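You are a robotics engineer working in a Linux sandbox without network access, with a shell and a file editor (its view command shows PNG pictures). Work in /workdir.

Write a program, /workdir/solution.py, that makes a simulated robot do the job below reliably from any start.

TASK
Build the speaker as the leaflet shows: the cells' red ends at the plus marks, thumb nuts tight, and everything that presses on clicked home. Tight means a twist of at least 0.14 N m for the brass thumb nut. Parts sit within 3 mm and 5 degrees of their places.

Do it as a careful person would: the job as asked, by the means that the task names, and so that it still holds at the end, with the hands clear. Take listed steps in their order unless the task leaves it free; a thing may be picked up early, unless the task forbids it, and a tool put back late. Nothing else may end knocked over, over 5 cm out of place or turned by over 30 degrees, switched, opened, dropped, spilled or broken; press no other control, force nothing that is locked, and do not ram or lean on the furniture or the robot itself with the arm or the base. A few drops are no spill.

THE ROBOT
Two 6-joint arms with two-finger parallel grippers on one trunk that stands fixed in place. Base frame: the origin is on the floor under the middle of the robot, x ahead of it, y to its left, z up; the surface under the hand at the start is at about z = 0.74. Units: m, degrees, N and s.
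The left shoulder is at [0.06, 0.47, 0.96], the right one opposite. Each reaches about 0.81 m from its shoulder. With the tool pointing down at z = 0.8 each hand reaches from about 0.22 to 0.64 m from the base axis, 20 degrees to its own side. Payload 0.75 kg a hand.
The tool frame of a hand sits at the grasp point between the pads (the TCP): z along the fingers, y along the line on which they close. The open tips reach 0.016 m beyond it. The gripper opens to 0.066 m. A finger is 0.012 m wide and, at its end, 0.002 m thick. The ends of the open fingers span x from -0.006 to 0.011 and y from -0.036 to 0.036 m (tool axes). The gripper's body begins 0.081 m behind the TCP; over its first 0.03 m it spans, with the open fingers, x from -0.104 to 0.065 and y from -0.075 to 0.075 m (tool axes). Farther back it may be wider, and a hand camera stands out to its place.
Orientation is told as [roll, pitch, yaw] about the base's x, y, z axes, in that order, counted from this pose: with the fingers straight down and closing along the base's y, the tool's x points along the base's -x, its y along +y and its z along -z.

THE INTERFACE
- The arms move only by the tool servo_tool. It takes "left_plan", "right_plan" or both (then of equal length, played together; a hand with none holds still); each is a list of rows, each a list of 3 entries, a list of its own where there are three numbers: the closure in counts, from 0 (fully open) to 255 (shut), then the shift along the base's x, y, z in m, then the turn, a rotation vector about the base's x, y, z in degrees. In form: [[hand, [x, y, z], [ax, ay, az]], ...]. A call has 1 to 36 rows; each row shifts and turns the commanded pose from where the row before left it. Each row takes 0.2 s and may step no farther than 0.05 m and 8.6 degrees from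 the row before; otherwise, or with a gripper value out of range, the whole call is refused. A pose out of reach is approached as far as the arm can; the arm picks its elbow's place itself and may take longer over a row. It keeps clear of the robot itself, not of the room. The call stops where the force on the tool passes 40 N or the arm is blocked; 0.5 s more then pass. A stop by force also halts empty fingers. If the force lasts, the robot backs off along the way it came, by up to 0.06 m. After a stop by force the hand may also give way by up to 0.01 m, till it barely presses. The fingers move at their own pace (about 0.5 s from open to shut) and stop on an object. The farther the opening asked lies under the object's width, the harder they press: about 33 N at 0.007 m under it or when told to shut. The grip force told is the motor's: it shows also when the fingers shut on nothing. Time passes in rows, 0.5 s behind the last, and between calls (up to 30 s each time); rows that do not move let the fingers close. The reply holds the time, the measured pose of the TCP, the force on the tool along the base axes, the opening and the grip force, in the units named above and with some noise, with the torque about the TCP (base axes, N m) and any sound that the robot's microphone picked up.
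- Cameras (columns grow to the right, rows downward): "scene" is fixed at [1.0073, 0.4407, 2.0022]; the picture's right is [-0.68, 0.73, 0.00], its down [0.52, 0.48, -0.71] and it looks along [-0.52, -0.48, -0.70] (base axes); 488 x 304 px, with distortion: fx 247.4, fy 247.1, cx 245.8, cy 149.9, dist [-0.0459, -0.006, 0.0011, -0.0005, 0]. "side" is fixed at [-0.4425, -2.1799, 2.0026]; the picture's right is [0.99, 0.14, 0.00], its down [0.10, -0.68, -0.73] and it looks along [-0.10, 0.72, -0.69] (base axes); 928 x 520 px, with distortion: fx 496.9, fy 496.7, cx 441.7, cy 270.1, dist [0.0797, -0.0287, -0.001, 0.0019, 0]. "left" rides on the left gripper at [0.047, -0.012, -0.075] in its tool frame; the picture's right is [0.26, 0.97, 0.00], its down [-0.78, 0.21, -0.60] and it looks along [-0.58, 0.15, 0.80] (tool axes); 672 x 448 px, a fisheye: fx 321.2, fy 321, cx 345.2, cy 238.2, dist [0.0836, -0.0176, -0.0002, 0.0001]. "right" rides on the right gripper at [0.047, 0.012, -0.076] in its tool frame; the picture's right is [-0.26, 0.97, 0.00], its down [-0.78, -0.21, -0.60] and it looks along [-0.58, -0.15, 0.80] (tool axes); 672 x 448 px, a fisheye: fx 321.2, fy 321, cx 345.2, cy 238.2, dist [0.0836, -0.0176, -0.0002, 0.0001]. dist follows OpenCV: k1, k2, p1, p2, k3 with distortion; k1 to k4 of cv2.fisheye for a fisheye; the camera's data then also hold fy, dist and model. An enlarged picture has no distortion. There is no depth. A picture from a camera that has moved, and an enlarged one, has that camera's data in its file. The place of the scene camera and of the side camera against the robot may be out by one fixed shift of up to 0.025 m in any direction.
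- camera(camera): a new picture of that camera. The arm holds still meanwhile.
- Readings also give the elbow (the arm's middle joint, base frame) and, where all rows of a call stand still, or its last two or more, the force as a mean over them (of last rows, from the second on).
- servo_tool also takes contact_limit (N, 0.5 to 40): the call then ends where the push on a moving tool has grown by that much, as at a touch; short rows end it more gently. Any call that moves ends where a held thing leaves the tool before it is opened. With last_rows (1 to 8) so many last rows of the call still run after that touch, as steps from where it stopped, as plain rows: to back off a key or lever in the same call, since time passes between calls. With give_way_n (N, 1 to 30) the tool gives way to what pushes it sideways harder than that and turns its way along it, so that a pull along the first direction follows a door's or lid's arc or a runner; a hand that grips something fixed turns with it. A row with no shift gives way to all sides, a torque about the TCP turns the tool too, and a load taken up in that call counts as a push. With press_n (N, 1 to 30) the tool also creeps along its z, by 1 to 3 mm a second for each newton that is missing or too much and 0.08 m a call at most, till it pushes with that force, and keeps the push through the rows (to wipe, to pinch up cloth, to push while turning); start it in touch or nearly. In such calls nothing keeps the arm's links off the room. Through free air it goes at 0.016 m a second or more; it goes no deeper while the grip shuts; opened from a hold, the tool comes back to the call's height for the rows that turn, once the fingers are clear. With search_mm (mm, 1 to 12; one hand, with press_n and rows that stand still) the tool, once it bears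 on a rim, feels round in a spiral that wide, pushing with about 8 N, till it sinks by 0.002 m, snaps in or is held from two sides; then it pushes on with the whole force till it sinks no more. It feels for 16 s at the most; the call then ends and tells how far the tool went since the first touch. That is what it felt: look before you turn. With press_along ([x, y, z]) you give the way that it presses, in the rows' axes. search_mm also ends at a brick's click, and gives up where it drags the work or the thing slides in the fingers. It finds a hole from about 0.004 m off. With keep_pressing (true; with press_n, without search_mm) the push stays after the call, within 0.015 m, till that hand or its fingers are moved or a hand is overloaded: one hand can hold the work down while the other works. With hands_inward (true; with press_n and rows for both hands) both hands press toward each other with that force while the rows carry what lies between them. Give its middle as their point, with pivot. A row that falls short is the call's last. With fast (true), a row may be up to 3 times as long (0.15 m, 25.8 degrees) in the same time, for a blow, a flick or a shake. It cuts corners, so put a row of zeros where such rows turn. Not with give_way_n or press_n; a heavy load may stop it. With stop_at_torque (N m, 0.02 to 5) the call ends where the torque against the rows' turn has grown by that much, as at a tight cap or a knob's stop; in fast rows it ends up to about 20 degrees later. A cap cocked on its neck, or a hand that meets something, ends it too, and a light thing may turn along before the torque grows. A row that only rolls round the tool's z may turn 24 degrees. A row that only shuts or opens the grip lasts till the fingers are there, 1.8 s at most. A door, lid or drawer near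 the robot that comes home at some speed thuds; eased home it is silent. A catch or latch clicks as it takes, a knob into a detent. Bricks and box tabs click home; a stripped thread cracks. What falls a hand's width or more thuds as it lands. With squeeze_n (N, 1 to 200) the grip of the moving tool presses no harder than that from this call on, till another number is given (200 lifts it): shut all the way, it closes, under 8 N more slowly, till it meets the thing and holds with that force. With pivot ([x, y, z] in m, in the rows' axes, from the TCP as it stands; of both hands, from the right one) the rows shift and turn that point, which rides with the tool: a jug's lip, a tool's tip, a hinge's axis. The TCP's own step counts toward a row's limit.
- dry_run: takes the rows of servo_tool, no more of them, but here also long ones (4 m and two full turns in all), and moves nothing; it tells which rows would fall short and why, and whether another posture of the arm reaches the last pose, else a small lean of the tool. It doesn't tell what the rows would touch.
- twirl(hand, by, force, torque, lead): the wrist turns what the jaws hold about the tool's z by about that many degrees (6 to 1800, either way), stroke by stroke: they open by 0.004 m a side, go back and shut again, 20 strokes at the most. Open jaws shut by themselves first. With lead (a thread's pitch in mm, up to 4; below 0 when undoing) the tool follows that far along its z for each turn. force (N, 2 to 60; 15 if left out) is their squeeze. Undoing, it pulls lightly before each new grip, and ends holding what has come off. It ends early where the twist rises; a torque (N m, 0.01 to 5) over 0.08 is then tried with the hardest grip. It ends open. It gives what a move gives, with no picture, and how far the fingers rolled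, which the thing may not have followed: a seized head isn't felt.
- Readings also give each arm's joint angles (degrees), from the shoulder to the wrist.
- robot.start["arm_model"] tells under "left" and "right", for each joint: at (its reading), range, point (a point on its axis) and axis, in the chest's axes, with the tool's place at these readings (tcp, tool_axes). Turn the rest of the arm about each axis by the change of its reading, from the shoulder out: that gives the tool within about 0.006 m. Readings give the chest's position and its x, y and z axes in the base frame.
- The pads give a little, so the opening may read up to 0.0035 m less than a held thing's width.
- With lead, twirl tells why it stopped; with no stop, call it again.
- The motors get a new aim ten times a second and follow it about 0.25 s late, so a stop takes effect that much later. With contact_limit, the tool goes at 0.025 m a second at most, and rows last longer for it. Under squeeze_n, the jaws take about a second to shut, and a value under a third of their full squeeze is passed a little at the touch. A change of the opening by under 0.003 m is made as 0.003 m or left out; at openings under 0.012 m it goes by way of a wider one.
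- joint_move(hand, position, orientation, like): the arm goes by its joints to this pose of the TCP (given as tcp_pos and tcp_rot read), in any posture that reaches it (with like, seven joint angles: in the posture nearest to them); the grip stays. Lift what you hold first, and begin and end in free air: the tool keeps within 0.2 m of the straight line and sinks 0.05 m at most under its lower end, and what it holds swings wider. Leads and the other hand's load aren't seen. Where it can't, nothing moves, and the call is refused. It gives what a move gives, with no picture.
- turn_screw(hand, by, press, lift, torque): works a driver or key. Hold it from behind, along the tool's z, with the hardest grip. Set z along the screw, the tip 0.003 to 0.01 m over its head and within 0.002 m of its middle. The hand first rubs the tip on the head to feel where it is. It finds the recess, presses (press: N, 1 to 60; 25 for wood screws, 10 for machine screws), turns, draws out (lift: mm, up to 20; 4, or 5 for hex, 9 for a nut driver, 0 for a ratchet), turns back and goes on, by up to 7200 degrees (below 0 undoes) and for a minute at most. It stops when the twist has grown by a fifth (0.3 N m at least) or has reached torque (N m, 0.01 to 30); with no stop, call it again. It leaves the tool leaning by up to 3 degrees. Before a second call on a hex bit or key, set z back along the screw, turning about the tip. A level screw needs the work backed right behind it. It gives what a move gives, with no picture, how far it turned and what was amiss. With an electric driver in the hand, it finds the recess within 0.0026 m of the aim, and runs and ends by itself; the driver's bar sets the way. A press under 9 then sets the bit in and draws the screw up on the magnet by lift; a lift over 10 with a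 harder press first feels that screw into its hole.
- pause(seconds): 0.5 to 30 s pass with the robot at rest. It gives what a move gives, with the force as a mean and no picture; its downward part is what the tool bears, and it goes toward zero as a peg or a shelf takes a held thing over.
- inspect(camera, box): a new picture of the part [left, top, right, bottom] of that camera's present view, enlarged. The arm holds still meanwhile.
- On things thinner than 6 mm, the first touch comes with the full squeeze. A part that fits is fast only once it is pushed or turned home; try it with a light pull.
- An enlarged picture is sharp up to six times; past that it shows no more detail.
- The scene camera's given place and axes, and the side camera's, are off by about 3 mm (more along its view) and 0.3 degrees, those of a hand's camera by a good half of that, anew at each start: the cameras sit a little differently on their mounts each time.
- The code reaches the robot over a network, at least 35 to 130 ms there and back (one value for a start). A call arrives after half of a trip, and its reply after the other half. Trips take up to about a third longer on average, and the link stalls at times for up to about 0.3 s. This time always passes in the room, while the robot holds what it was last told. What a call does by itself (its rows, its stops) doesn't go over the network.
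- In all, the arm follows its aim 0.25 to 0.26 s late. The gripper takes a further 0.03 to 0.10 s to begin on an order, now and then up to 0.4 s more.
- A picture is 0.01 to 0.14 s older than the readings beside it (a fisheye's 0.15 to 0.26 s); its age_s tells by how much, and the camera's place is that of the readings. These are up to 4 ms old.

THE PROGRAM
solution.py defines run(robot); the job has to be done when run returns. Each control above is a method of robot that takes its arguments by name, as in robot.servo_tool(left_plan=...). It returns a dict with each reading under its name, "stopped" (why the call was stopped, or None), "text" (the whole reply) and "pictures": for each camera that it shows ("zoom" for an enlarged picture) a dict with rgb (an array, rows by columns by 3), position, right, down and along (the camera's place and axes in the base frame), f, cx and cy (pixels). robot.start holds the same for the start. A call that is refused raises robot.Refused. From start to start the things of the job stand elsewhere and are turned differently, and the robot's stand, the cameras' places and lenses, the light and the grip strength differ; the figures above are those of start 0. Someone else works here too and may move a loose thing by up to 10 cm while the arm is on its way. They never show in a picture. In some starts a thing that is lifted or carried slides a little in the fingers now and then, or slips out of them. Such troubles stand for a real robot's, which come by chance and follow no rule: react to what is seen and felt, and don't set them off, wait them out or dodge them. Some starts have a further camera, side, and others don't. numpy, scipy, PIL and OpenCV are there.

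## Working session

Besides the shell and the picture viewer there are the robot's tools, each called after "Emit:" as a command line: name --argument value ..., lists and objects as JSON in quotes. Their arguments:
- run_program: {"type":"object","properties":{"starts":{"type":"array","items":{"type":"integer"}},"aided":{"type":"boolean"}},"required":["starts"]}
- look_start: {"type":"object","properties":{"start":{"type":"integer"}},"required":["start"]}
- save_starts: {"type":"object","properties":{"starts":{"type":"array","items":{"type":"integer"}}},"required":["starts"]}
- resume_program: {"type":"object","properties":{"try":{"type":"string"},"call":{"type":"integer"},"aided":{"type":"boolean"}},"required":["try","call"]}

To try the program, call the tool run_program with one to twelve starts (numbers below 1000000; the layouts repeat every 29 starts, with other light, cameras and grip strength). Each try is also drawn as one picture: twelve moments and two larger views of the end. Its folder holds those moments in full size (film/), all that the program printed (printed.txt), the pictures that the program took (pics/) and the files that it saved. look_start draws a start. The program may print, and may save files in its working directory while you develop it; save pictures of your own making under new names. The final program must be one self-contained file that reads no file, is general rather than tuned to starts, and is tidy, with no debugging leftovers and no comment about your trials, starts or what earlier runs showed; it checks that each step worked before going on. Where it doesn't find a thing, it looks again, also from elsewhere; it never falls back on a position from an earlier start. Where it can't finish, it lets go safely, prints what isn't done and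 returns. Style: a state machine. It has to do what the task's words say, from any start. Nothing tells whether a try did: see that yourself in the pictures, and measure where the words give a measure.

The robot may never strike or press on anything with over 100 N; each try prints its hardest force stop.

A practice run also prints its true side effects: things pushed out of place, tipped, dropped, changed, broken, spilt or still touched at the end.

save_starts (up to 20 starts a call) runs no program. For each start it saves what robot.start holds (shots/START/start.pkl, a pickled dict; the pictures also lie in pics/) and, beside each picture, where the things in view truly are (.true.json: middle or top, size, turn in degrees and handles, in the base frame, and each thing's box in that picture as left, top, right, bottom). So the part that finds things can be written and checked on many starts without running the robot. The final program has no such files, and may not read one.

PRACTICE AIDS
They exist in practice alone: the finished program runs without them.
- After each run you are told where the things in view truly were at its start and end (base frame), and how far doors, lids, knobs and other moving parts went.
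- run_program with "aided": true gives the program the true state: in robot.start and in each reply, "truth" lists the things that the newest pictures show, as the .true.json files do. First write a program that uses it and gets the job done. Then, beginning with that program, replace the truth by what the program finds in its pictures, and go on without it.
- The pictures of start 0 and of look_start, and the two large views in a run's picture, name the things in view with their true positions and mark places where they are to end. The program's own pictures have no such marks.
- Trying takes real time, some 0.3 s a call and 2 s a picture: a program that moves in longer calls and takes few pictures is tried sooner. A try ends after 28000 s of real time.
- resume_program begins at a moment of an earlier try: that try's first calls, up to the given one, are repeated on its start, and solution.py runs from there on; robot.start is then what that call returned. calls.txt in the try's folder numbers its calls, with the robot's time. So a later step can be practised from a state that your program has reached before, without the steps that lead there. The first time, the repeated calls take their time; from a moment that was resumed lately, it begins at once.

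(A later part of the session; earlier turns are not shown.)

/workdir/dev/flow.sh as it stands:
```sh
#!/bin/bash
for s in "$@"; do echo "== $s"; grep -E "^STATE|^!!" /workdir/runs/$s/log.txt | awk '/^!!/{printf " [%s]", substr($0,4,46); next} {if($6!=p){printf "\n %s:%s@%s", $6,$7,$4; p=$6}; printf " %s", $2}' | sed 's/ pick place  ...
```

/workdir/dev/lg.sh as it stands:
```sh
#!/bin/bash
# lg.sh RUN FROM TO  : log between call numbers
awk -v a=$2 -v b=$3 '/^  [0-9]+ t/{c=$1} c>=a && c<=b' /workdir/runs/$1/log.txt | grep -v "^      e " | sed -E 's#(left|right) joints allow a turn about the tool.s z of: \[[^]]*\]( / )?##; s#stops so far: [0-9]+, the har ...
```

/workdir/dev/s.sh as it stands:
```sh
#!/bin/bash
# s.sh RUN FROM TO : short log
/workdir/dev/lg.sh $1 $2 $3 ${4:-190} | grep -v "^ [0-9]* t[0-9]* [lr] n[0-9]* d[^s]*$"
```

```bash
cd /workdir && dev/flow.sh 032_start29 032_start37 032_start44 032_start52 032_start46; dev/s.sh 032_start29 452 464 200 | head -50
```

```text
== 032_start29

 -1:None@0 prepare survey take_stock shift_shell shift_shell shift_shell shift_shell shift_shell shift_shell shift_shell shift_shell settle_in choose
 1:cell@230 search choose ok
 5:thumb@454 pick search choose ok
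 6:thumb@558 pick set_down choose ok
 7:thumb@672 search choose pick [pick: the right arm falls short of a pose] recover choose pick [pick: the right arm falls short of a pose] recover choose pick [pick: the right arm falls short of a pose] recover choose pick [pick: the right arm falls short of a pose] recover choose pick [pick: the right arm falls short of a pose] recover choose pick [pick: the right arm falls short of a pose] recover choose [SKIPPED thumb nut]
 17:orange@1089 pick place insert press check choose [The speaker is built.] [calls 1127 pics 175 sim 1651 real 2455]
== 032_start37

 -1:None@0 prepare survey take_stock shift_shell shift_shell settle_in choose
 6:thumb@463 search choose pick set_down choose pick place [place: the right arm was stopped: stopped in r] recover [recover: the right arm was stopped: stopped in] recover [recover: the right arm was stopped: stopped in] recover [recover: the right arm was stopped: stopped in] recover [recover: the right arm was stopped: stopped in] recover [recover: the right arm was stopped: stopped in] recover [recover: the right arm was stopped: stopped in] recover [recover: the right arm was stopped: stopped in] recover [reco
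== 032_start44

 -1:None@0 prepare survey take_stock shift_shell shift_shell settle_in choose
 6:thumb@462 pick set_down choose ok
 7:thumb@630 search choose pick search choose pick choose pick [pick: the fingers came down on something] recover choose pick [pick: the fingers did not shut on the part] recover choose pick choose pick set_down [set_down: the left arm falls short of a pose] recover [recover: the left arm was stopped: stopped in ] recover [recover: the left arm was stopped: stopped in ] recover [recover: the left arm was stopped: stopped in ] recover [recover: the left arm was stopped: stopped in ] recover [recover: the left arm wa
== 032_start52

 -1:None@0 prepare survey take_stock shift_shell shift_shell settle_in choose
 6:thumb@471 pick set_down choose ok
 7:thumb@612 search choose pick search choose pick search choose pick [pick: the right arm was stopped: stopped in ro] recover choose pick search choose pick search choose pick search choose [SKIPPED thumb nut]
 10:grille@735 pick place insert [insert: the grille does not go in] recover place insert press check choose
 17:orange@1101 pick place insert press check choose [The speaker is built.] [calls 1144 pics 164 sim 1665 real 2578]
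== 032_start46

 -1:None@0 prepare survey take_stock shift_shell shift_shell settle_in choose
 2:amplifier@164 pick place [place: the amplifier board has left the finger] recover check search choose pick search choose search [search: the right arm falls short of a pose] recover choose search [search: the right arm falls short of a pose] recover choose search [search: the right arm falls short of a pose] recover choose search [search: the right arm falls short of a pose] recover choose search [search: the right arm falls short of a pose] recover choose [Not done: amplifier board, front panel, thumb ] [calls 
STATE check call 453 step 4 thumb nut left t654 real924
 view 78 left call 454 (324.5 62.4 854.0 | -0.2 0.7 0.8)
 pin front panel s0.92 a0.92 sh0.71 t1.00 (364.7 -54.9 785.5 | -0.2 -0.0 -95.1) d[0.21 -0.27 -0.57 -0.26 -0.57 -0.27]
 pin thumb nut s0.99 a0.99 sh1.00 t1.00 (334.0 66.1 788.7 | -0.3 -0.0 -95.1) d[-0.02 -0.15 -0. -0.33 0.79 -0.8]
 off seat [-0.02 -0.15 -0. -0.33 0.79 -0.8]
STATE choose call 454 step 4 thumb nut left t654 real924
 plan left lean 0 spot None
STATE pick call 454 step 5 thumb nut left t654 real925
 view 79 left call 458 (447.2 229.3 806.5 | 0.2 0.0 51.5)
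 pin thumb nut s0.00 a0.01 sh1.00 t0.00 (433.8 238.2 741.2 | -0.1 -0.3 -30.0) d[-0.01 -0. -0. -0.37 1.5 0.]
STATE search call 458 step 5 thumb nut left t661 real932
 view 80 left call 460 (444.4 256.2 971.7 | -0.3 1.1 -171.2)
 shell (364.8 -54.9 739.6 | -0.2 -0.0 -95.1) edge 0.3124832658160812 trays ['(523.0 193.2 740.0 | 0.0 0.0 -7.1)', '(529.4 -417.6 740.0 | 0.0 0.0 -0.6)']
 stock grille 1.00 (550.0 -358.0 743.3 | 0.0 0.1 0.0)
 stock grille 0.95 (548.8 -477.6 743.5 | -0.0 0.1 -0.0)
 stock tweeter 0.96 (460.5 -363.8 740.1 | -0.1 -0.3 -0.0)
 stock tweeter 0.89 (480.3 -485.4 740.9 | -0.2 0.2 -0.0)
 stock volume knob 0.81 (481.3 -415.1 742.7 | -0.1 0.2 0.0)
 stock green cap 0.82 (427.0 -469.9 742.7 | -0.2 0.2 -0.0)
 stock white cap 0.88 (455.9 -309.0 744.0 | 0.0 -0.2 0.0)
 stock orange cap 0.69 (428.1 -414.9 744.0 | 0.0 -0.0 0.0)
 stock driver 0.88 (632.8 -479.2 742.8 | -0.0 -0.0 -0.0)
 stock driver 0.93 (638.7 -360.1 743.4 | -0.0 0.5 -0.0)
 stock thumb nut 0.91 (441.3 294.4 741.4 | 0.0 0.4 -0.0)
 stock thumb nut 0.90 (419.8 120.6 740.8 | -0.0 -0.3 0.0)
STATE choose call 460 step 5 thumb nut left t665 real935
 plan left lean 0 spot None
STATE pick call 460 step 5 thumb nut left t665 real936
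 view 81 left call 464 (429.0 111.5 804.8 | 0.2 0.2 135.7)
 pin thumb nut s0.99 a0.99 sh1.00 t1.00 (417.3 123.6 742.7 | 0.2 0.2 -40.0) d[-0.53 0.21 0. -2.57 2.96 1.97]
```

```bash
cd /workdir && dev/s.sh 032_start52 612 660 200 | grep -v "^ stock" | head -60; dev/s.sh 032_start29 672 680 200 | grep -v "^ stock"|head
```

```text
 view 97 right call 614 (257.4 -101.9 974.9 | -2.2 0.0 -27.6)
 spot lying thumb nut s0.98 (245.2 -103.9 752.8 | -7.1 -56.9 82.9) 
 spot lying thumb nut s0.96 (329.7 -112.9 753.2 | -4.0 -57.2 86.0) 
 spot lying thumb nut s0.98 (230.6 -64.3 752.8 | -57.3 1.2 -1.2) 
 spot lying thumb nut s0.98 (252.4 -104.7 752.8 | -6.5 -56.9 83.4) 
 shell (284.1 11.8 739.5 | 0.3 -0.0 -96.4) edge 0.2193111684447373 trays ['(430.8 282.4 740.0 | 0.0 0.0 0.2)', '(450.2 -384.0 740.0 | 0.0 0.0 4.4)']
STATE choose call 614 step 7 thumb nut right t913 real1380
 plan right lean 50 spot (234.1 -68.0 789.7 | 0.3 -0.0 -96.4)
STATE pick call 614 step 7 thumb nut right t913 real1390
 view 98 right call 618 (252.1 -106.4 814.0 | -2.7 38.5 109.3)
 pin thumb nut s0.07 a0.23 sh0.87 t0.00 (233.3 -116.7 753.2 | -11.2 -56.2 68.7) d[-0.25 0.03 -4.17 -11.87 -12.79 0.37]
STATE search call 618 step 7 thumb nut right t934 real1408
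 view 99 right call 620 (250.6 -131.8 962.9 | -1.6 -1.4 105.6)
 spot lying thumb nut s1.00 (351.6 -138.9 753.0 | -22.1 -52.9 67.4) 
 spot lying thumb nut s0.71 (230.5 -75.5 752.8 | -57.3 0.4 -0.4) 
 spot lying thumb nut s0.86 (230.5 -68.7 752.8 | -57.3 0.5 -0.4) 
 shell (284.1 11.8 739.5 | 0.3 -0.0 -96.4) edge 0.2193111684447373 trays ['(430.8 282.4 740.0 | 0.0 0.0 0.2)', '(450.2 -384.0 740.0 | 0.0 0.0 4.4)']
STATE choose call 620 step 7 thumb nut right t940 real1420
 plan right lean 50 spot (234.1 -68.0 789.7 | 0.3 -0.0 -96.4)
STATE pick call 620 step 7 thumb nut right t940 real1431
 view 100 right call 624 (346.7 -151.4 808.7 | 14.1 33.9 67.6)
 pin thumb nut s0.05 a0.17 sh1.00 t0.00 (341.4 -148.8 749.7 | -25.0 -51.6 64.2) d[-0.86 0.36 -3.21 -10.22 -9.94 -3.33]
STATE search call 624 step 7 thumb nut right t961 real1445
 view 101 right call 626 (367.0 -156.8 969.9 | 0.0 -1.6 -179.4)
 spot lying thumb nut s1.00 (238.5 -102.8 752.9 | -6.0 -56.9 84.0) 
 spot lying thumb nut s1.00 (255.8 -104.6 752.7 | -6.2 -56.9 83.8) 
 spot lying thumb nut s1.00 (284.0 -107.7 752.8 | -6.2 -56.9 83.8) 
 spot lying thumb nut s1.00 (300.0 -109.5 752.8 | -6.2 -56.9 83.8) 
 shell (284.1 11.8 739.5 | 0.3 -0.0 -96.4) edge 0.2193111684447373 trays ['(430.8 282.4 740.0 | 0.0 0.0 0.2)', '(450.2 -384.0 740.0 | 0.0 0.0 4.4)']
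STATE choose call 626 step 7 thumb nut right t967 real1453
 plan right lean 57 spot (315.5 -77.3 789.2 | 0.3 -0.0 -96.4)
STATE pick call 626 step 7 thumb nut right t967 real1464
 view 102 right call 630 (281.4 -136.7 805.5 | 3.7 33.1 -96.4)
 pin thumb nut s0.77 a0.77 sh1.00 t0.70 (283.0 -106.7 752.7 | -5.8 -56.3 -95.9) d[5.74 -0.65 0.31 -0.97 1.06 -0.06]
 631 t989 r n4 d[-1.5 9.9 -27.] -> p[293.4 -129.2 795.3] F[-1. -5. 4.7] T[0.27 0.22 0.16] o33.9 g1 stopped in row 4 (right hand): the force on the tool passed its limit at 40 N (the readings are from 
!! pick: the right arm was stopped: stopped in row 4 (right hand): the force on the tool passed its limit at 40 N (the readings are from after the stop); the commanded pose is now the measured one
STATE recover call 631 step 7 thumb nut right t989 real1488
 view 103 right call 635 (298.9 11.5 953.2 | 0.8 2.3 74.5)
 pin front panel s0.93 a0.93 sh1.81 t1.00 (287.5 23.3 785.4 | 0.4 -0.2 -95.3) d[0.19 0.1 1.11 3.21 11.49 -0.02]
STATE choose call 635 step 7 thumb nut right t998 real1504
 plan right lean 64 spot (324.1 -22.2 789.9 | 0.0 0.0 -95.3)
STATE pick call 635 step 7 thumb nut right t998 real1515
 view 104 right call 639 (279.2 -134.2 805.1 | 3.2 32.3 -95.2)
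 pin thumb nut s0.25 a0.25 sh1.00 t0.70 (282.5 -107.4 753.0 | -4.8 -56.1 -94.6) d[1.98 -0.37 1.05 -0.55 -0.74 0.29]
STATE search call 639 step 7 thumb nut right t1018 real1530
 view 105 right call 641 (294.7 -131.6 968.7 | -1.4 -0.2 43.5)
 spot lying thumb nut s1.00 (371.6 -126.6 798.3 | -24.9 -51.6 64.1) 
 shell (287.2 23.5 740.0 | 0.0 0.0 -95.3) edge 0.2193111684447373 trays ['(430.8 282.4 740.0 | 0.0 0.0 0.2)', '(450.2 -384.0 740.0 | 0.0 0.0 4.4)']
STATE choose call 641 step 7 thumb nut right t1023 real1541
 plan right lean 50 spot (238.5 -57.4 789.9 | 0.0 0.0 -95.3)
STATE pick call 641 step 7 thumb nut right t1023 real1552
 view 106 right call 645 (375.9 -131.2 851.8 | 9.4 37.8 91.2)
 pin thumb nut s0.04 a0.14 sh1.00 t0.00 (364.4 -134.2 794.8 | -25.1 -51.4 53.8) d[0.94 -0.45 -0.29 -7.26 -7.61 -3.47]
STATE search call 645 step 7 thumb nut right t1046 real1570
 view 107 right call 647 (383.2 -144.2 969.6 | -0.0 -1.5 176.2)
 spot lying thumb nut s0.84 (320.0 -97.4 752.7 | 57.3 1.8 -178.2) 
 spot lying thumb nut s1.00 (481.7 -106.6 752.8 | 1.1 -57.3 91.1) 
 spot lying thumb nut s1.00 (249.8 -91.5 752.8 | -5.1 -57.0 84.9) 
 shell (287.2 23.5 740.0 | 0.0 0.0 -95.3) edge 0.2193111684447373 trays ['(430.8 282.4 740.0 | 0.0 0.0 0.2)', '(450.2 -384.0 740.0 | 0.0 0.0 4.4)']
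STATE choose call 647 step 7 thumb nut right t1051 real1577
 view 111 right call 674 (330.0 -168.0 977.1 | -2.3 -0.0 -23.0)
 spot lying thumb nut s1.00 (301.7 -170.9 752.8 | -56.6 8.6 -8.7) 
 spot lying thumb nut s1.00 (303.2 -160.4 752.8 | -56.8 7.6 -7.6) 
 spot lying thumb nut s1.00 (304.7 -149.2 752.8 | -56.8 7.3 -7.3) 
 spot lying thumb nut s1.00 (306.4 -136.5 752.8 | -56.7 8.2 -8.2) 
 shell (361.0 -62.1 740.1 | 0.3 -0.6 -98.0) edge 0.3124832658160812 trays ['(523.0 193.2 740.0 | 0.0 0.0 -7.1)', '(529.4 -417.6 740.0 | 0.0 0.0 -0.6)']
STATE choose call 674 step 7 thumb nut right t1003 real1461
 plan right lean 64 spot (314.7 -98.5 789.8 | 0.3 -0.6 -98.0)
STATE pick call 674 step 7 thumb nut right t1003 real1469
 view 112 right call 678 (274.4 -171.7 805.4 | 25.0 -4.0 170.3)
```

```bash
cd /workdir && python3 dev/vw.py 032_start52 "[97,99,101,107]" 480 2; cat src/b1_shape.py
```

```text
# ---------------------------------------------------------------- shapes

def ring_points(radius, z, count, x=0.0, y=0.0):
    angles = (np.arange(count) + 0.5) * 2 * np.pi / count
    return np.c_[x + radius * np.cos(angles), y + radius * np.sin(angles), np.full(count, z)]


def box_corners(low, high):
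    return np.array([(x, y, z) for x in (low[0], high[0]) for y in (low[1], high[1]) for z in (low[2], high[2])], float)


def stroke(start, end, count):
    """Edge samples (place and direction) along a line."""
    start, end = np.array(start, float), np.array(end, float)
    shares = (np.arange(count)[:, None] + 1) / (count + 1)
    return np.c_[start + shares * (end - start), np.tile(unit(end - start), (count, 1))]


class Shape:
    """What a rigid thing looks like: its edges, the convex blocks that hide what is behind them, and spots of
    known colour. It is described in mm and answers in m."""

    def __init__(self, name, low, high, round_about=None):
        self.name, self.round_about = name, round_about
        self.corners = box_corners(low, high) * MM
        self.middle = self.corners.mean(0)
        self.size = np.ptp(self.corners, axis=0)
        self.lines, self.top_lines, self.lathes, self.blocks, self.hulls, self.spots = [], [], [], [], [], []

    def mark(self, samples, top=True):
        self.lines.append(samples)
        if top:
            self.top_lines.append(samples)

    def outline(self, corners, z, spacing=4.0, top=True):
        for a, b in zip(corners, np.roll(corners, -1, axis=0)):
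            self.mark(stroke((*a, z), (*b, z), max(1, int(np.linalg.norm(np.subtract(b, a)) / spacing))), top)

    def rectangle(self, x, y, z, half_x, half_y, spacing=4.0, top=True):
        self.outline(np.array([(-1, -1), (1, -1), (1, 1), (-1, 1)]) * (half_x, half_y) + (x, y), z, spacing, top)

    def circle(self, x, y, z, radius, count, top=True):
        spokes = ring_points(1, 0, count)
        self.mark(np.c_[spokes * radius + (x, y, z), np.cross(UP, spokes)], top)

    def block(self, points):
        self.hulls.append(np.array(points, float) * MM)
        planes = ConvexHull(np.array(points, float)).equations
        planes = planes[np.unique(planes.round(4), axis=0, return_index=True)[1]]
        self.blocks.append(np.c_[planes[:, :3], (planes[:, 3] + 0.12) * MM])

    def box(self, x, y, half_x, half_y, bottom, top, spacing=None):
        self.block(box_corners((x - half_x, y - half_y, bottom), (x + half_x, y + half_y, top)))
        if spacing:
            self.rectangle(x, y, top, half_x, half_y, spacing)

    def lathe(self, profile, x=0.0, y=0.0, count=24, rotation=np.eye(3)):
        """A turned solid, from the bottom up, as (radius, height, whether a crease shows there)."""
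        place = frame(rotation, (x, y, 0))
        self.lathes.append((np.array(profile, float), place, count))
        for (r0, z0, _), (r1, z1, _) in zip(profile, profile[1:]):
            if z1 - z0 > 0.5:
                self.block(carry(place, np.r_[ring_points(r0, z0, 12), ring_points(r1, z1, 12)]))

    def colour(self, tone, points):
        self.spots += [(np.array(point, float) * MM, tone) for point in points]

    def edges(self, eye):
        """The edges that would show from this place of the shape's frame, if nothing hid them."""
        found = list(self.lines)
        for profile, place, count in self.lathes:
            samples = self.lathe_edges(profile, carry(inverse(place), eye / MM), count)
            found.append(np.c_[carry(place, samples[:, :3]), samples[:, 3:] @ place[:3, :3].T])
        return np.vstack(found) * (MM, MM, MM, 1, 1, 1) if found else np.zeros((0, 6))

    @staticmethod
    def lathe_edges(profile, eye, count):
        spokes = ring_points(1, 0, count)
        closed = np.r_[[(0, profile[0, 1])], profile[:, :2], [(0, profile[-1, 1])]]
        runs = np.diff(closed, axis=0)
        facing = runs[:, 1:] * (spokes @ eye - closed[:-1, :1]) - runs[:, :1] * (eye[2] - closed[:-1, 1:]) > 0
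        found = []
        for k, (radius, z, crease) in enumerate(profile):
            shows = facing[k] | facing[k + 1] if crease else facing[k] ^ facing[k + 1]
            found.append(np.c_[spokes * radius + UP * z, np.cross(UP, spokes)][shows])
        for (r0, z0, _), (r1, z1, _) in zip(profile, profile[1:]):
            if z1 - z0 > 2:
                cosine = (r0 + (r1 - r0) / (z1 - z0) * (eye[2] - z0)) / max(np.hypot(eye[0], eye[1]), 1e-6)
                for side in (-1, 1) if abs(cosine) < 0.95 else ():
                    spoke = about_z(np.arctan2(eye[1], eye[0]) + side * np.arccos(cosine))[:, 0]
                    steps = int(np.clip((z1 - z0) * count / (9 * max(r0, r1)), 1, 16))
                    found.append(stroke(spoke * r0 + UP * z0, spoke * r1 + UP * z1, steps))
        return np.vstack(found)

    def on_its_side(self, flank, keel):
        """The same turned shape, to be sought as it lies with its x axis about up."""
        other, eye = copy.copy(self), self.middle + (np.cos(keel), 0, np.sin(keel))
        edges, profile = self.edges(eye), self.lathes[0][0]
        other.top_lines, other.spots = [edges[~self.hides(eye, edges[:, :3])] / (MM, MM, MM, 1, 1, 1)], []
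        for tone, z in flank or [(self.spots[0][1], z) for z in np.linspace(0, profile[-1, 1], 5)[1:-1]]:
            other.colour(tone, [(np.interp(z, profile[:, 1], profile[:, 0]) + 0.2, y, z) for y in (-2, 2)])
        return other

    def hides(self, eye, points):
        """Which of these points of its frame lie behind or inside the shape, seen from the eye."""
        hidden = np.zeros(len(points), bool)
        for planes in self.blocks:
            at_eye = planes[:, :3] @ eye + planes[:, 3]
            slope = (points - eye) @ planes[:, :3].T
            crossing = -at_eye / np.where(np.abs(slope) < 1e-12, 1e-12, slope)
            enters = np.where(slope < 0, crossing, 0).max(1)
            leaves = np.where(slope >= 0, crossing, 1).min(1)
            hidden |= enters < np.minimum(leaves, 1)
        return hidden
```

View /tmp/a.png

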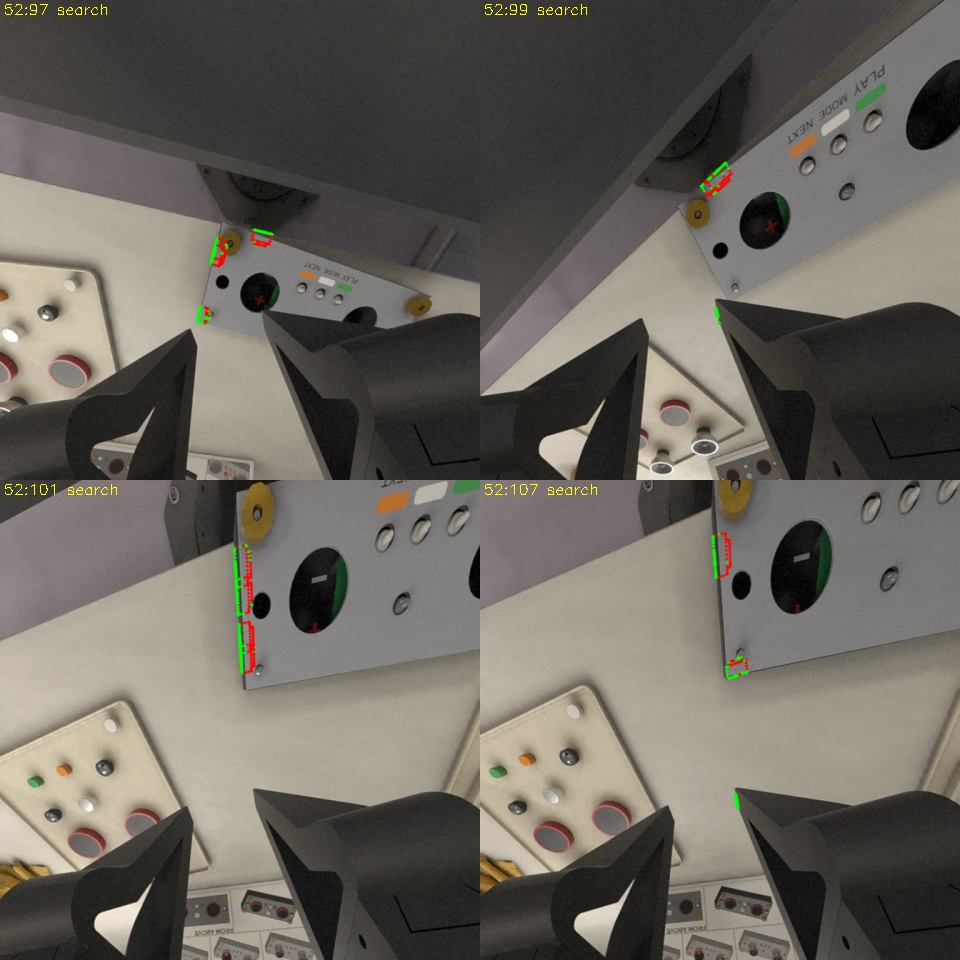

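```bash
cd /workdir && dev/lg.sh 032_start46 164 200 250 | grep -v "^ stock" | head -70; grep -l "left the tool" runs/0{29,30,31,32}*/log.txt; grep -h "left the tool" runs/0{29,30,31,32}*/log.txt | cut -c1-140
```

```text
 165 t245 l n3 d[0. 0. 0.] -> p[315.4 -47.5 806.3] F[0.9 -0.2 -5.9] T[-0.21 -0.12 0.05] o27.0 g0 
 166 t248 l n12 d[17.3 311.8 63.4] -> p[337.3 254.3 887.8] F[8.3 -5.7 -4.1] T[-0.2 -0.17 0.06] o27.0 g0 
 167 t250 l n6 d[-6.6 5.3 -72.3] -> p[330.9 262.3 822.5] F[2. -1.4 4.4] T[0.11 0.25 0.01] o27.0 g0 
 view 45 left call 168 (329.5 258.6 822.9 | 3.5 -3.8 30.6)
 pin amplifier board s0.88 a0.88 sh1.94 t1.00 (337.8 291.8 753.9 | -6.6 -0.9 -125.4) d[-0.01 0.33 -0.39 -0.5 -0.26 0.53]
 169 t252 l n4 d[19.4 22.3 -14.4] -> p[348.6 283.7 809.5] F[2.4 -2.1 3.6] T[0.2 0.16 -0.04] o27.0 g0 
 170 t252 l n2 d[-0.4 0. -1.2] -> p[346.4 285.5 806.] F[-3.5 0.8 2.1] T[-0.17 -0.2 0.1] o27.0 g0 
 171 t253 l n2 d[3.3 -2. -0.8] -> p[348.3 284.6 804.9] F[-4. 3.3 3.4] T[0.18 0.23 -0.04] o27.0 g0 
 172 t254 l n2 d[2.1 -1.6 3.2] -> p[348.9 284.1 805.2] F[-2. 2.4 -0.1] T[0.09 0.19 0.01] o27.0 g0 
 view 46 left call 173 (347.8 280.3 805.5 | 3.4 -4.0 26.3)
 pin amplifier board s0.92 a0.92 sh1.55 t0.91 (337.8 291.7 753.9 | -6.6 -0.9 -125.3) d[-0.06 -0.03 0.06 -0.05 -0.08 0.03]
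 174 t256 l n2 d[-4.1 3.3 -10.1] -> p[349.4 282.9 800.] F[2.2 -1.3 4.5] T[0.13 0.25 -0.02] o27.0 g0 
 175 t257 l n2 d[0.1 1.1 -6.] -> p[349.2 284.9 793.5] F[1.4 -0.3 3.2] T[0.13 0.19 -0.02] o27.0 g0 
 176 t258 l n2 d[-0.6 -2. -6.3] -> p[350.6 283.2 788.2] F[2.2 -2.3 4.6] T[0.19 0.21 -0.09] o27.0 g0 
 177 t258 l n2 d[-0.9 0.6 -6.] -> p[349.3 284.2 782.3] F[1.9 -1. 4.] T[0.17 0.22 -0.05] o27.0 g0 
 178 t260 l n2 d[2. -1.8 -5.3] -> p[348.8 283. 776.] F[-1.2 0.7 4.6] T[0.08 0.29 0.06] o27.0 g0 
 179 t261 l n3 d[0. 0. 0.] -> p[348.6 282.8 775.8] F[-2.3 1.2 4.2] T[0.09 -0.15 0.01] o14.7 g33 
 180 t263 l n6 d[4.1 -0.4 53.8] -> p[348.1 284.1 819.] F[0.1 0.2 -6.9] T[-0.16 -0.19 0.08] o14.7 g33 
STATE place call 180 step 2 amplifier board left t263 real359
 181 t266 l n13 d[-3.8 -339.7 44.6] -> p[348.9 -56.2 865.6] F[-11.1 19.8 -0.9] T[-0.2 -0.11 -0.05] o14.7 g33 
 182 t268 l n5 d[2.7 0.3 -40.4] -> p[352.3 -57.3 830.] F[2.2 -3.8 3.] T[0.25 0.05 0.] o8.1 g33 
!! place: the amplifier board has left the fingers
STATE recover call 182 step 2 amplifier board left t268 real365
 183 t269 l n3 d[0. 0. 0.] -> p[352.2 -57.5 829.6] F[7.1 -12.3 0.9] T[0.26 0.05 0.01] o14.1 g0 
 184 t271 l n5 d[-0.1 -0.5 56.6] -> p[349.9 -54. 861.6] F[0.7 -0.5 -6.] T[-0.26 -0.07 -0.01] o14.1 g0 
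STATE check call 184 step 2 amplifier board left t271 real369
 view 47 left call 185 (345.6 -58.3 862.6 | -0.4 -4.8 -97.6)
 pin shell s0.92 a0.92 sh0.91 t1.00 (329.6 -43.8 740.3 | -0.0 -0.0 -90.6) d[0.15 0.12 0.1 0.02 -0.17 -0.07]
 pin amplifier board s0.24 a0.29 sh1.94 t0.50 (330.1 -44.0 771.8 | 0.2 0.4 -90.7) d[-0.4 0.28 -0.08 0.44 -0.19 1.]
 off seat [-0.4 0.28 -0.08 0.44 -0.19 1.]
 186 t273 l n8 d[-0.9 11.1 23.8] -> p[352.7 -45.4 891.6] F[12.1 -21.6 -0.3] T[0.22 0.17 -0.02] o14.1 g0 
 view 48 left call 187 (348.0 -49.0 892.5 | 6.1 -8.7 -47.9)
 pin shell s0.91 a0.91 sh1.23 t1.00 (329.4 -43.6 740.0 | -0.0 0.0 -90.6) d[-0.02 0.02 -0.03 -0.24 0.16 -0.32]
 pin amplifier board s0.24 a0.30 sh2.01 t0.50 (329.5 -43.0 769.8 | -0.7 0.6 -91.2) d[-0.57 -0.69 -0.53 0.11 0.64 -0.7]
 off seat [-0.57 -0.69 -0.53 0.11 0.64 -0.7]
 188 t276 l n8 d[-4.9 13.8 -4.2] -> p[347.7 -32.4 888.6] F[7.3 -15.1 -2.3] T[-0.28 -0.05 -0.06] o14.1 g0 
 view 49 left call 189 (342.1 -36.0 889.3 | 10.3 -2.8 -7.5)
 pin shell s0.84 a0.84 sh2.21 t1.00 (329.0 -43.8 740.1 | -0.1 -0.0 -90.6) d[0.02 -0.08 0.03 -0.38 -0.13 0.13]
 pin amplifier board s0.22 a0.28 sh2.01 t0.50 (325.8 -47.4 769.8 | -1.9 -2.4 -92.3) d[2.38 -1.82 -1.7 -3.2 -3.59 -0.82]
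 off seat [2.38 -1.82 -1.7 -3.2 -3.59 -0.82]
 190 t280 l n14 d[-1.6 -20.2 -12.5] -> p[344.9 -52.4 890.3] F[-6. 8.8 0.] T[-0.03 -0.11 0.02] o14.1 g0 
 view 50 left call 191 (340.8 -56.7 891.2 | -4.3 -9.3 -127.6)
 pin shell s0.89 a0.89 sh0.79 t1.00 (329.7 -43.6 739.9 | -0.0 -0.1 -90.6) d[0.04 0.05 0.01 0.68 0.19 -0.23]
 pin amplifier board s0.20 a0.32 sh1.95 t0.33 (328.7 -44.1 769.6 | 1.2 0.3 -90.8) d[-0.4 1.22 -0.16 -0.94 -0.53 -0.84]
 off seat [-0.4 1.22 -0.16 -0.94 -0.53 -0.84]
 192 t283 l n9 d[-7.3 31.1 75.4] -> p[339.3 -22.6 953.7] F[10.8 -19.9 2.8] T[0.22 0.15 -0.01] o14.1 g0 
 view 51 left call 193 (335.2 -26.1 954.3 | 4.9 -7.8 -52.7)
 pin shell s0.77 a0.77 sh2.88 t0.81 (329.7 -43.7 740.0 | -0.1 -0.0 -90.6) d[-0.01 -0. 0. -0. -0.09 0.08]
STATE search call 193 step 2 amplifier board left t283 real387
 194 t286 l n9 d[-26.1 1.5 21.3] -> p[312.4 -20.7 971.3] F[0.7 -1.3 -5.6] T[-0.3 -0.04 -0.08] o14.1 g0 
 view 52 left call 195 (307.0 -23.7 971.9 | 10.2 -1.8 -1.3)
 196 t290 l n13 d[114.3 294.2 -30.8] -> p[424.9 272. 954.3] F[10.5 -5.7 0.5] T[0.21 0.18 -0.01] o14.1 g0 
 view 53 left call 197 (422.4 267.6 954.2 | 1.2 -0.2 -45.3)
 198 t294 l n14 d[-22.1 -282.5 -16.3] -> p[400.8 -6.9 939.8] F[-12.5 16.3 -4.2] T[-0.22 -0.1 0.06] o14.1 g0 
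 view 54 left call 199 (396.7 -11.3 940.8 | 4.1 -8.3 -71.0)
 200 t298 l n8 d[123.7 39.2 -12.] -> p[529.4 32. 932.1] F[2.8 -2.3 4.2] T[0.13 0.22 -0.02] o14.1 g0 
 view 55 left call 201 (526.0 26.8 933.4 | 17.2 -17.3 -45.5)
runs/029_start16/log.txt
runs/031_start6/log.txt
runs/032_start34/log.txt
runs/032_start42/log.txt
  184 t266 servo l n21 d[  46.2 -287.7   47.2] -> p[286.5 260.7 823.1] F[ 2.9 -3.6 -1. ] T[0.16 0.21 0.04] o0.0 g25 stopped in row 1 (left h
!! place: the left arm was stopped: stopped in row 1 (left hand): the held thing left the tool; the commanded pose is now the measured one
  320 t457 servo r n17 d[-217.8  466.7   32.3] -> p[ 653.4 -433.1  882. ] F[-17.6  -3.2  -2.4] T[ 0.17 -0.15  0.  ] o0.0 g20 stopped in row 
!! place: the right arm was stopped: stopped in row 4 (right hand): the held thing left the tool; the commanded pose is now the measured one
  208 t342 servo r n1 d[ 2.5  2.1 15.3] -> p[ 347.6 -108.3  787.1] F[-2.2 -3.   0.3] T[ 0.28 -0.17  0.05] o11.5 g0 stopped in row 1 (right h
  229 t370 servo r n1 d[ 2.3  2.2 15.5] -> p[ 346.3 -108.   785.3] F[-2.5 -3.  -0.3] T[ 0.17 -0.08 -0.03] o11.5 g0 stopped in row 1 (right h
  247 t393 servo r n1 d[ 2.1  2.6 14.5] -> p[ 347.3 -110.4  783.9] F[-2.6 -2.8 -0.6] T[ 0.24 -0.18 -0.02] o11.5 g0 stopped in row 1 (right h
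  266 t417 servo r n1 d[ 2.   2.5 14.5] -> p[ 347.  -108.7  783.5] F[-1.4 -3.7 -0.8] T[ 0.24 -0.16 -0.03] o11.5 g0 stopped in row 1 (right h
  151 t234 servo l n2 d[1.1 2.5 0.7] -> p[401.9 -49.4 785.9] F[-4.7  6.7  0.5] T[-0.26 -0.11  0.05] o11.9 g2 head pan, tilt: [-7.0, 41.9] / 
  224 t324 servo l n1 d[ 2.  -1.9 16.8] -> p[401.6 -45.2 787.6] F[-3.5  5.1 -0.1] T[-0.24 -0.11  0.05] o12.2 g0 head pan, tilt: [-7.0, 41.9]
```

```bash
cd /workdir && python3 dev/vw.py 032_start46 "[46,47,49,52]" 480 2 nofit; cp /tmp/a.png /tmp/b.png; dev/lg.sh 029_start16 178 186 330 | grep -v "^ stock" | head -20;  dev/lg.sh 031_start6 316 322 330 | grep -v "^ stock" | head -20; grep "^  15[01] " runs/032_start42/log.txt
```

```text
 178 t259 l n2 d[-1.6 0.1 -8.5] -> p[283.7 262.5 793.7] F[1.5 -0.2 3.4] T[0.02 0.04 -0.01] o27.2 g0 
 179 t260 l n2 d[0.8 -0.1 -6.] -> p[284.2 262.2 788.1] F[1.6 -1.2 3.9] T[0.14 0.24 0.04] o27.2 g0 
 180 t261 l n2 d[0. -0.3 -5.9] -> p[284.6 261.7 782.1] F[0.9 0.3 3.] T[0.19 0.19 0.02] o27.2 g0 
 181 t262 l n2 d[-0.3 0.4 -7.1] -> p[284.2 261.8 774.6] F[1.2 -1.9 3.5] T[0.14 0.2 0.02] o27.2 g0 
 182 t263 l n3 d[0. 0. 0.] -> p[283.9 262.2 774.4] F[-1.7 2.5 4.4] T[-0.24 -0.21 0.01] o15.0 g33 
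 183 t265 l n6 d[5.8 -4. 53.3] -> p[286. 261. 819.8] F[0. 0.3 -6.8] T[-0.18 -0.16 0.08] o4.8 g0 
STATE place call 183 step 2 amplifier board left t265 real339
 184 t266 l n21 d[46.2 -287.7 47.2] -> p[286.5 260.7 823.1] F[2.9 -3.6 -1.] T[0.16 0.21 0.04] o0.0 g25 stopped in row 1 (left hand): the held thing left the tool; the commanded pose is now the measured one
!! place: the left arm was stopped: stopped in row 1 (left hand): the held thing left the tool; the commanded pose is now the measured one
STATE recover call 184 step 2 amplifier board left t266 real340
 185 t268 l n3 d[0. 0. 0.] -> p[286.4 260.8 823.1] F[1. -1.2 0.4] T[0.07 0.23 0.07] o11.9 g0 
 186 t270 l n5 d[2.1 -1.2 48.9] -> p[286.6 261.1 866.4] F[0.3 0.2 -6.4] T[-0.24 -0.16 0.05] o11.9 g0 
 316 t452 r n2 d[2.3 0.6 -5.8] -> p[655.8 -443.6 794.9] F[-14.2 -1. 2.7] T[0.08 0.08 0.01] o63.7 g0 
 317 t452 r n2 d[0.7 -1.5 -2.7] -> p[656.2 -443.7 792.] F[-12.9 0.2 3.1] T[0.02 0.18 -0.02] o63.7 g0 
 318 t454 r n3 d[0. 0. 0.] -> p[658.2 -444.5 791.7] F[-7.3 -0.9 1.7] T[-0.09 -0.2 0.01] o50.8 g33 
 319 t456 r n6 d[0.5 1.7 59.1] -> p[654.9 -442.7 829.4] F[1. -0.3 -6.9] T[-0.05 -0.19 0.02] o50.8 g33 
STATE place call 319 step 8 driver right t456 real629
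 320 t457 r n17 d[-217.8 466.7 32.3] -> p[653.4 -433.1 882.] F[-17.6 -3.2 -2.4] T[0.17 -0.15 0.] o0.0 g20 stopped in row 4 (right hand): the held thing left the tool; the commanded pose is now the measured one
!! place: the right arm was stopped: stopped in row 4 (right hand): the held thing left the tool; the commanded pose is now the measured one
STATE recover call 320 step 8 driver right t457 real631
 321 t460 r n3 d[0. 0. 0.] -> p[654.8 -444.3 882.1] F[8.8 -0.4 1.] T[0.04 0.22 0.02] o11.9 g0 
 322 t461 r n2 d[0. 0. 0.] -> p[654.7 -444.3 882.] F[7.9 0.7 1.5] T[0.03 0.15 0.04] o11.9 g0 
STATE search call 322 step 8 driver right t461 real633
  150 t232 servo l n2 d[-1.  -1.4 -2.6] -> p[401.8 -51.7 785.5] F[-7.2  9.4  4.9] T[-0.22 -0.14  0.06] o12.2 g3 head pan, tilt: [-7.0, 41.9]
  151 t234 servo l n2 d[1.1 2.5 0.7] -> p[401.9 -49.4 785.9] F[-4.7  6.7  0.5] T[-0.26 -0.11  0.05] o11.9 g2 head pan, tilt: [-7.0, 41.9] / stopped in row 2 (left hand): the held thing left the tool; the commanded pose is now the measured one
```

View /tmp/b.png

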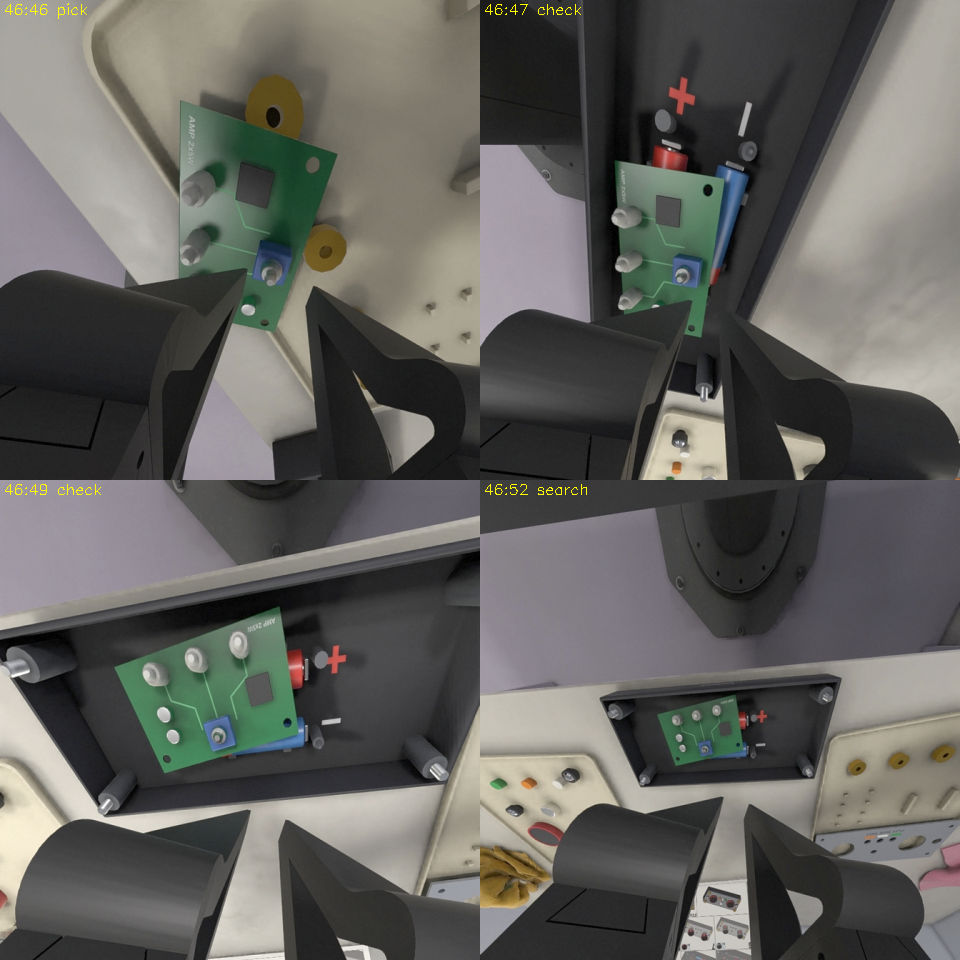

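```bash
cd /workdir && cat runs/032_start40/printed.txt | cut -c1-400 | head -20; dev/s.sh 032_start37 463 520 220 | grep -v "^ stock" | head -50
```

```text
The speaker is built.
calls 1246 pics 167 sim 1692 real 2608
 view 81 left call 465 (470.8 130.4 976.7 | -3.2 0.9 -55.1)
 spot thumb nut s0.91 (374.6 112.5 788.6 | 0.1 -0.1 0.0) 
 shell (417.4 -5.5 738.5 | -0.2 -0.1 -89.8) edge 0.35569158671312495 trays ['(533.1 315.3 740.0 | 0.0 0.0 7.1)', '(541.1 -281.9 740.0 | 0.0 0.0 -0.9)']
STATE choose call 465 step 6 thumb nut left t700 real1034
 plan left lean 6 spot (376.2 -5.7 788.3 | -0.2 -0.1 -89.8)
STATE pick call 465 step 6 thumb nut left t700 real1038
 view 82 left call 469 (383.4 103.0 854.1 | 4.0 -4.9 -51.3)
 pin thumb nut s1.00 a1.00 sh1.00 t1.00 (375.9 113.7 788.4 | 0.0 -0.1 -50.0) d[0.02 -0.07 -0. 1.24 1.18 -0.22]
 view 83 left call 474 (378.2 112.6 820.7 | 4.2 -4.7 -46.9)
 pin thumb nut s0.97 a1.00 sh1.00 t0.67 (375.7 113.9 788.9 | 0.0 -0.0 -50.0) d[-0.1 0.05 0. -0.22 0.16 0.46]
STATE set_down call 481 step 6 thumb nut left t726 real1067
 view 84 left call 484 (388.0 -15.8 853.0 | 3.7 -5.7 -54.0)
 pin thumb nut s0.25 a0.40 sh0.88 t0.33 (384.1 -10.1 833.6 | -1.5 1.5 -59.3) d[-1.27 -1.1 -0.01 -2.27 2.7 -1.61]
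 pin front panel s0.08 a0.14 sh0.93 t0.25 (426.0 1.0 786.8 | -0.3 -0.0 -89.3) d[-0.05 -0.08 0.46 8.8 6.58 2.41]
STATE choose call 492 step 6 thumb nut left t740 real1128
 plan right lean 0 spot None
STATE pick call 494 step 6 thumb nut right t746 real1132
 view 85 right call 498 (388.0 3.5 852.7 | 0.1 0.2 68.4)
 pin thumb nut s1.00 a1.00 sh1.00 t1.00 (375.8 -5.8 788.0 | -0.2 0.4 50.2) d[-0.45 0.05 -0. 0.39 0.25 -0.3]
 view 86 right call 503 (379.1 -3.0 820.7 | -0.0 -0.2 123.3)
 pin thumb nut s1.00 a1.00 sh1.00 t1.00 (375.7 -5.9 788.0 | 0.1 0.1 50.2) d[0.27 0.27 -0. -0.18 -0.05 -0.]
STATE place call 509 step 6 thumb nut right t764 real1152
 510 t766 r n6 d[15.4 -108.4 39.5] -> p[361.4 3.4 845.8] F[-8.4 -12.9 -4.5] T[0.41 0.11 0.02] o20.4 g33 stopped in row 4 (right hand): the force on the tool passed its limit at 40 N (the readings are from after the stop)
!! place: the right arm was stopped: stopped in row 4 (right hand): the force on the tool passed its limit at 40 N (the readings are from after the stop); the commanded pose is now the measured one
STATE recover call 510 step 6 thumb nut right t766 real1164
 512 t769 r n8 d[46.6 -12.2 94.9] -> p[362.9 4.5 866.1] F[-3.6 -5.7 -4.2] T[0.16 0.2 0.12] o20.0 g33 stopped in row 4 (right hand): the force on the tool passed its limit at 40 N (the readings are from after the stop); t
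!! recover: the right arm was stopped: stopped in row 4 (right hand): the force on the tool passed its limit at 40 N (the readings are from after the stop); the commanded pose is now the measured one
STATE recover call 512 step 6 thumb nut right t769 real1175
 514 t771 r n7 d[46.5 -11. 92.9] -> p[367.2 2.1 870.1] F[-4.7 -6.8 -3.8] T[0.36 0.02 0.15] o20.0 g33 stopped in row 4 (right hand): the force on the tool passed its limit at 40 N (the readings are from after the stop); t
!! recover: the right arm was stopped: stopped in row 4 (right hand): the force on the tool passed its limit at 40 N (the readings are from after the stop); the commanded pose is now the measured one
STATE recover call 514 step 6 thumb nut right t771 real1184
 516 t773 r n6 d[41.3 -10. 88.3] -> p[377.3 -0.7 869.4] F[-4.9 -6.5 -5.5] T[0.37 -0.03 0.08] o19.6 g33 stopped in row 3 (right hand): the force on the tool passed its limit at 40 N (the readings are from after the stop);
!! recover: the right arm was stopped: stopped in row 3 (right hand): the force on the tool passed its limit at 40 N (the readings are from after the stop); the commanded pose is now the measured one
STATE recover call 516 step 6 thumb nut right t773 real1192
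 518 t776 r n6 d[30.6 -8.1 86.8] -> p[389.6 -4.3 872.6] F[-2.9 -4.7 -5.1] T[0.34 0.04 0.1] o19.6 g33 stopped in row 4 (right hand): the force on the tool passed its limit at 40 N (the readings are from after the stop); t
!! recover: the right arm was stopped: stopped in row 4 (right hand): the force on the tool passed its limit at 40 N (the readings are from after the stop); the commanded pose is now the measured one
STATE recover call 518 step 6 thumb nut right t776 real1200
 520 t778 r n6 d[19.5 -2.8 90.6] -> p[396.9 -6.8 871.] F[1.2 1.1 -4.2] T[0.42 -0.12 0.1] o19.6 g33 stopped in row 3 (right hand): the force on the tool passed its limit at 40 N (the readings are from after the stop); the
!! recover: the right arm was stopped: stopped in row 3 (right hand): the force on the tool passed its limit at 40 N (the readings are from after the stop); the commanded pose is now the measured one
STATE recover call 520 step 6 thumb nut right t778 real1207
```

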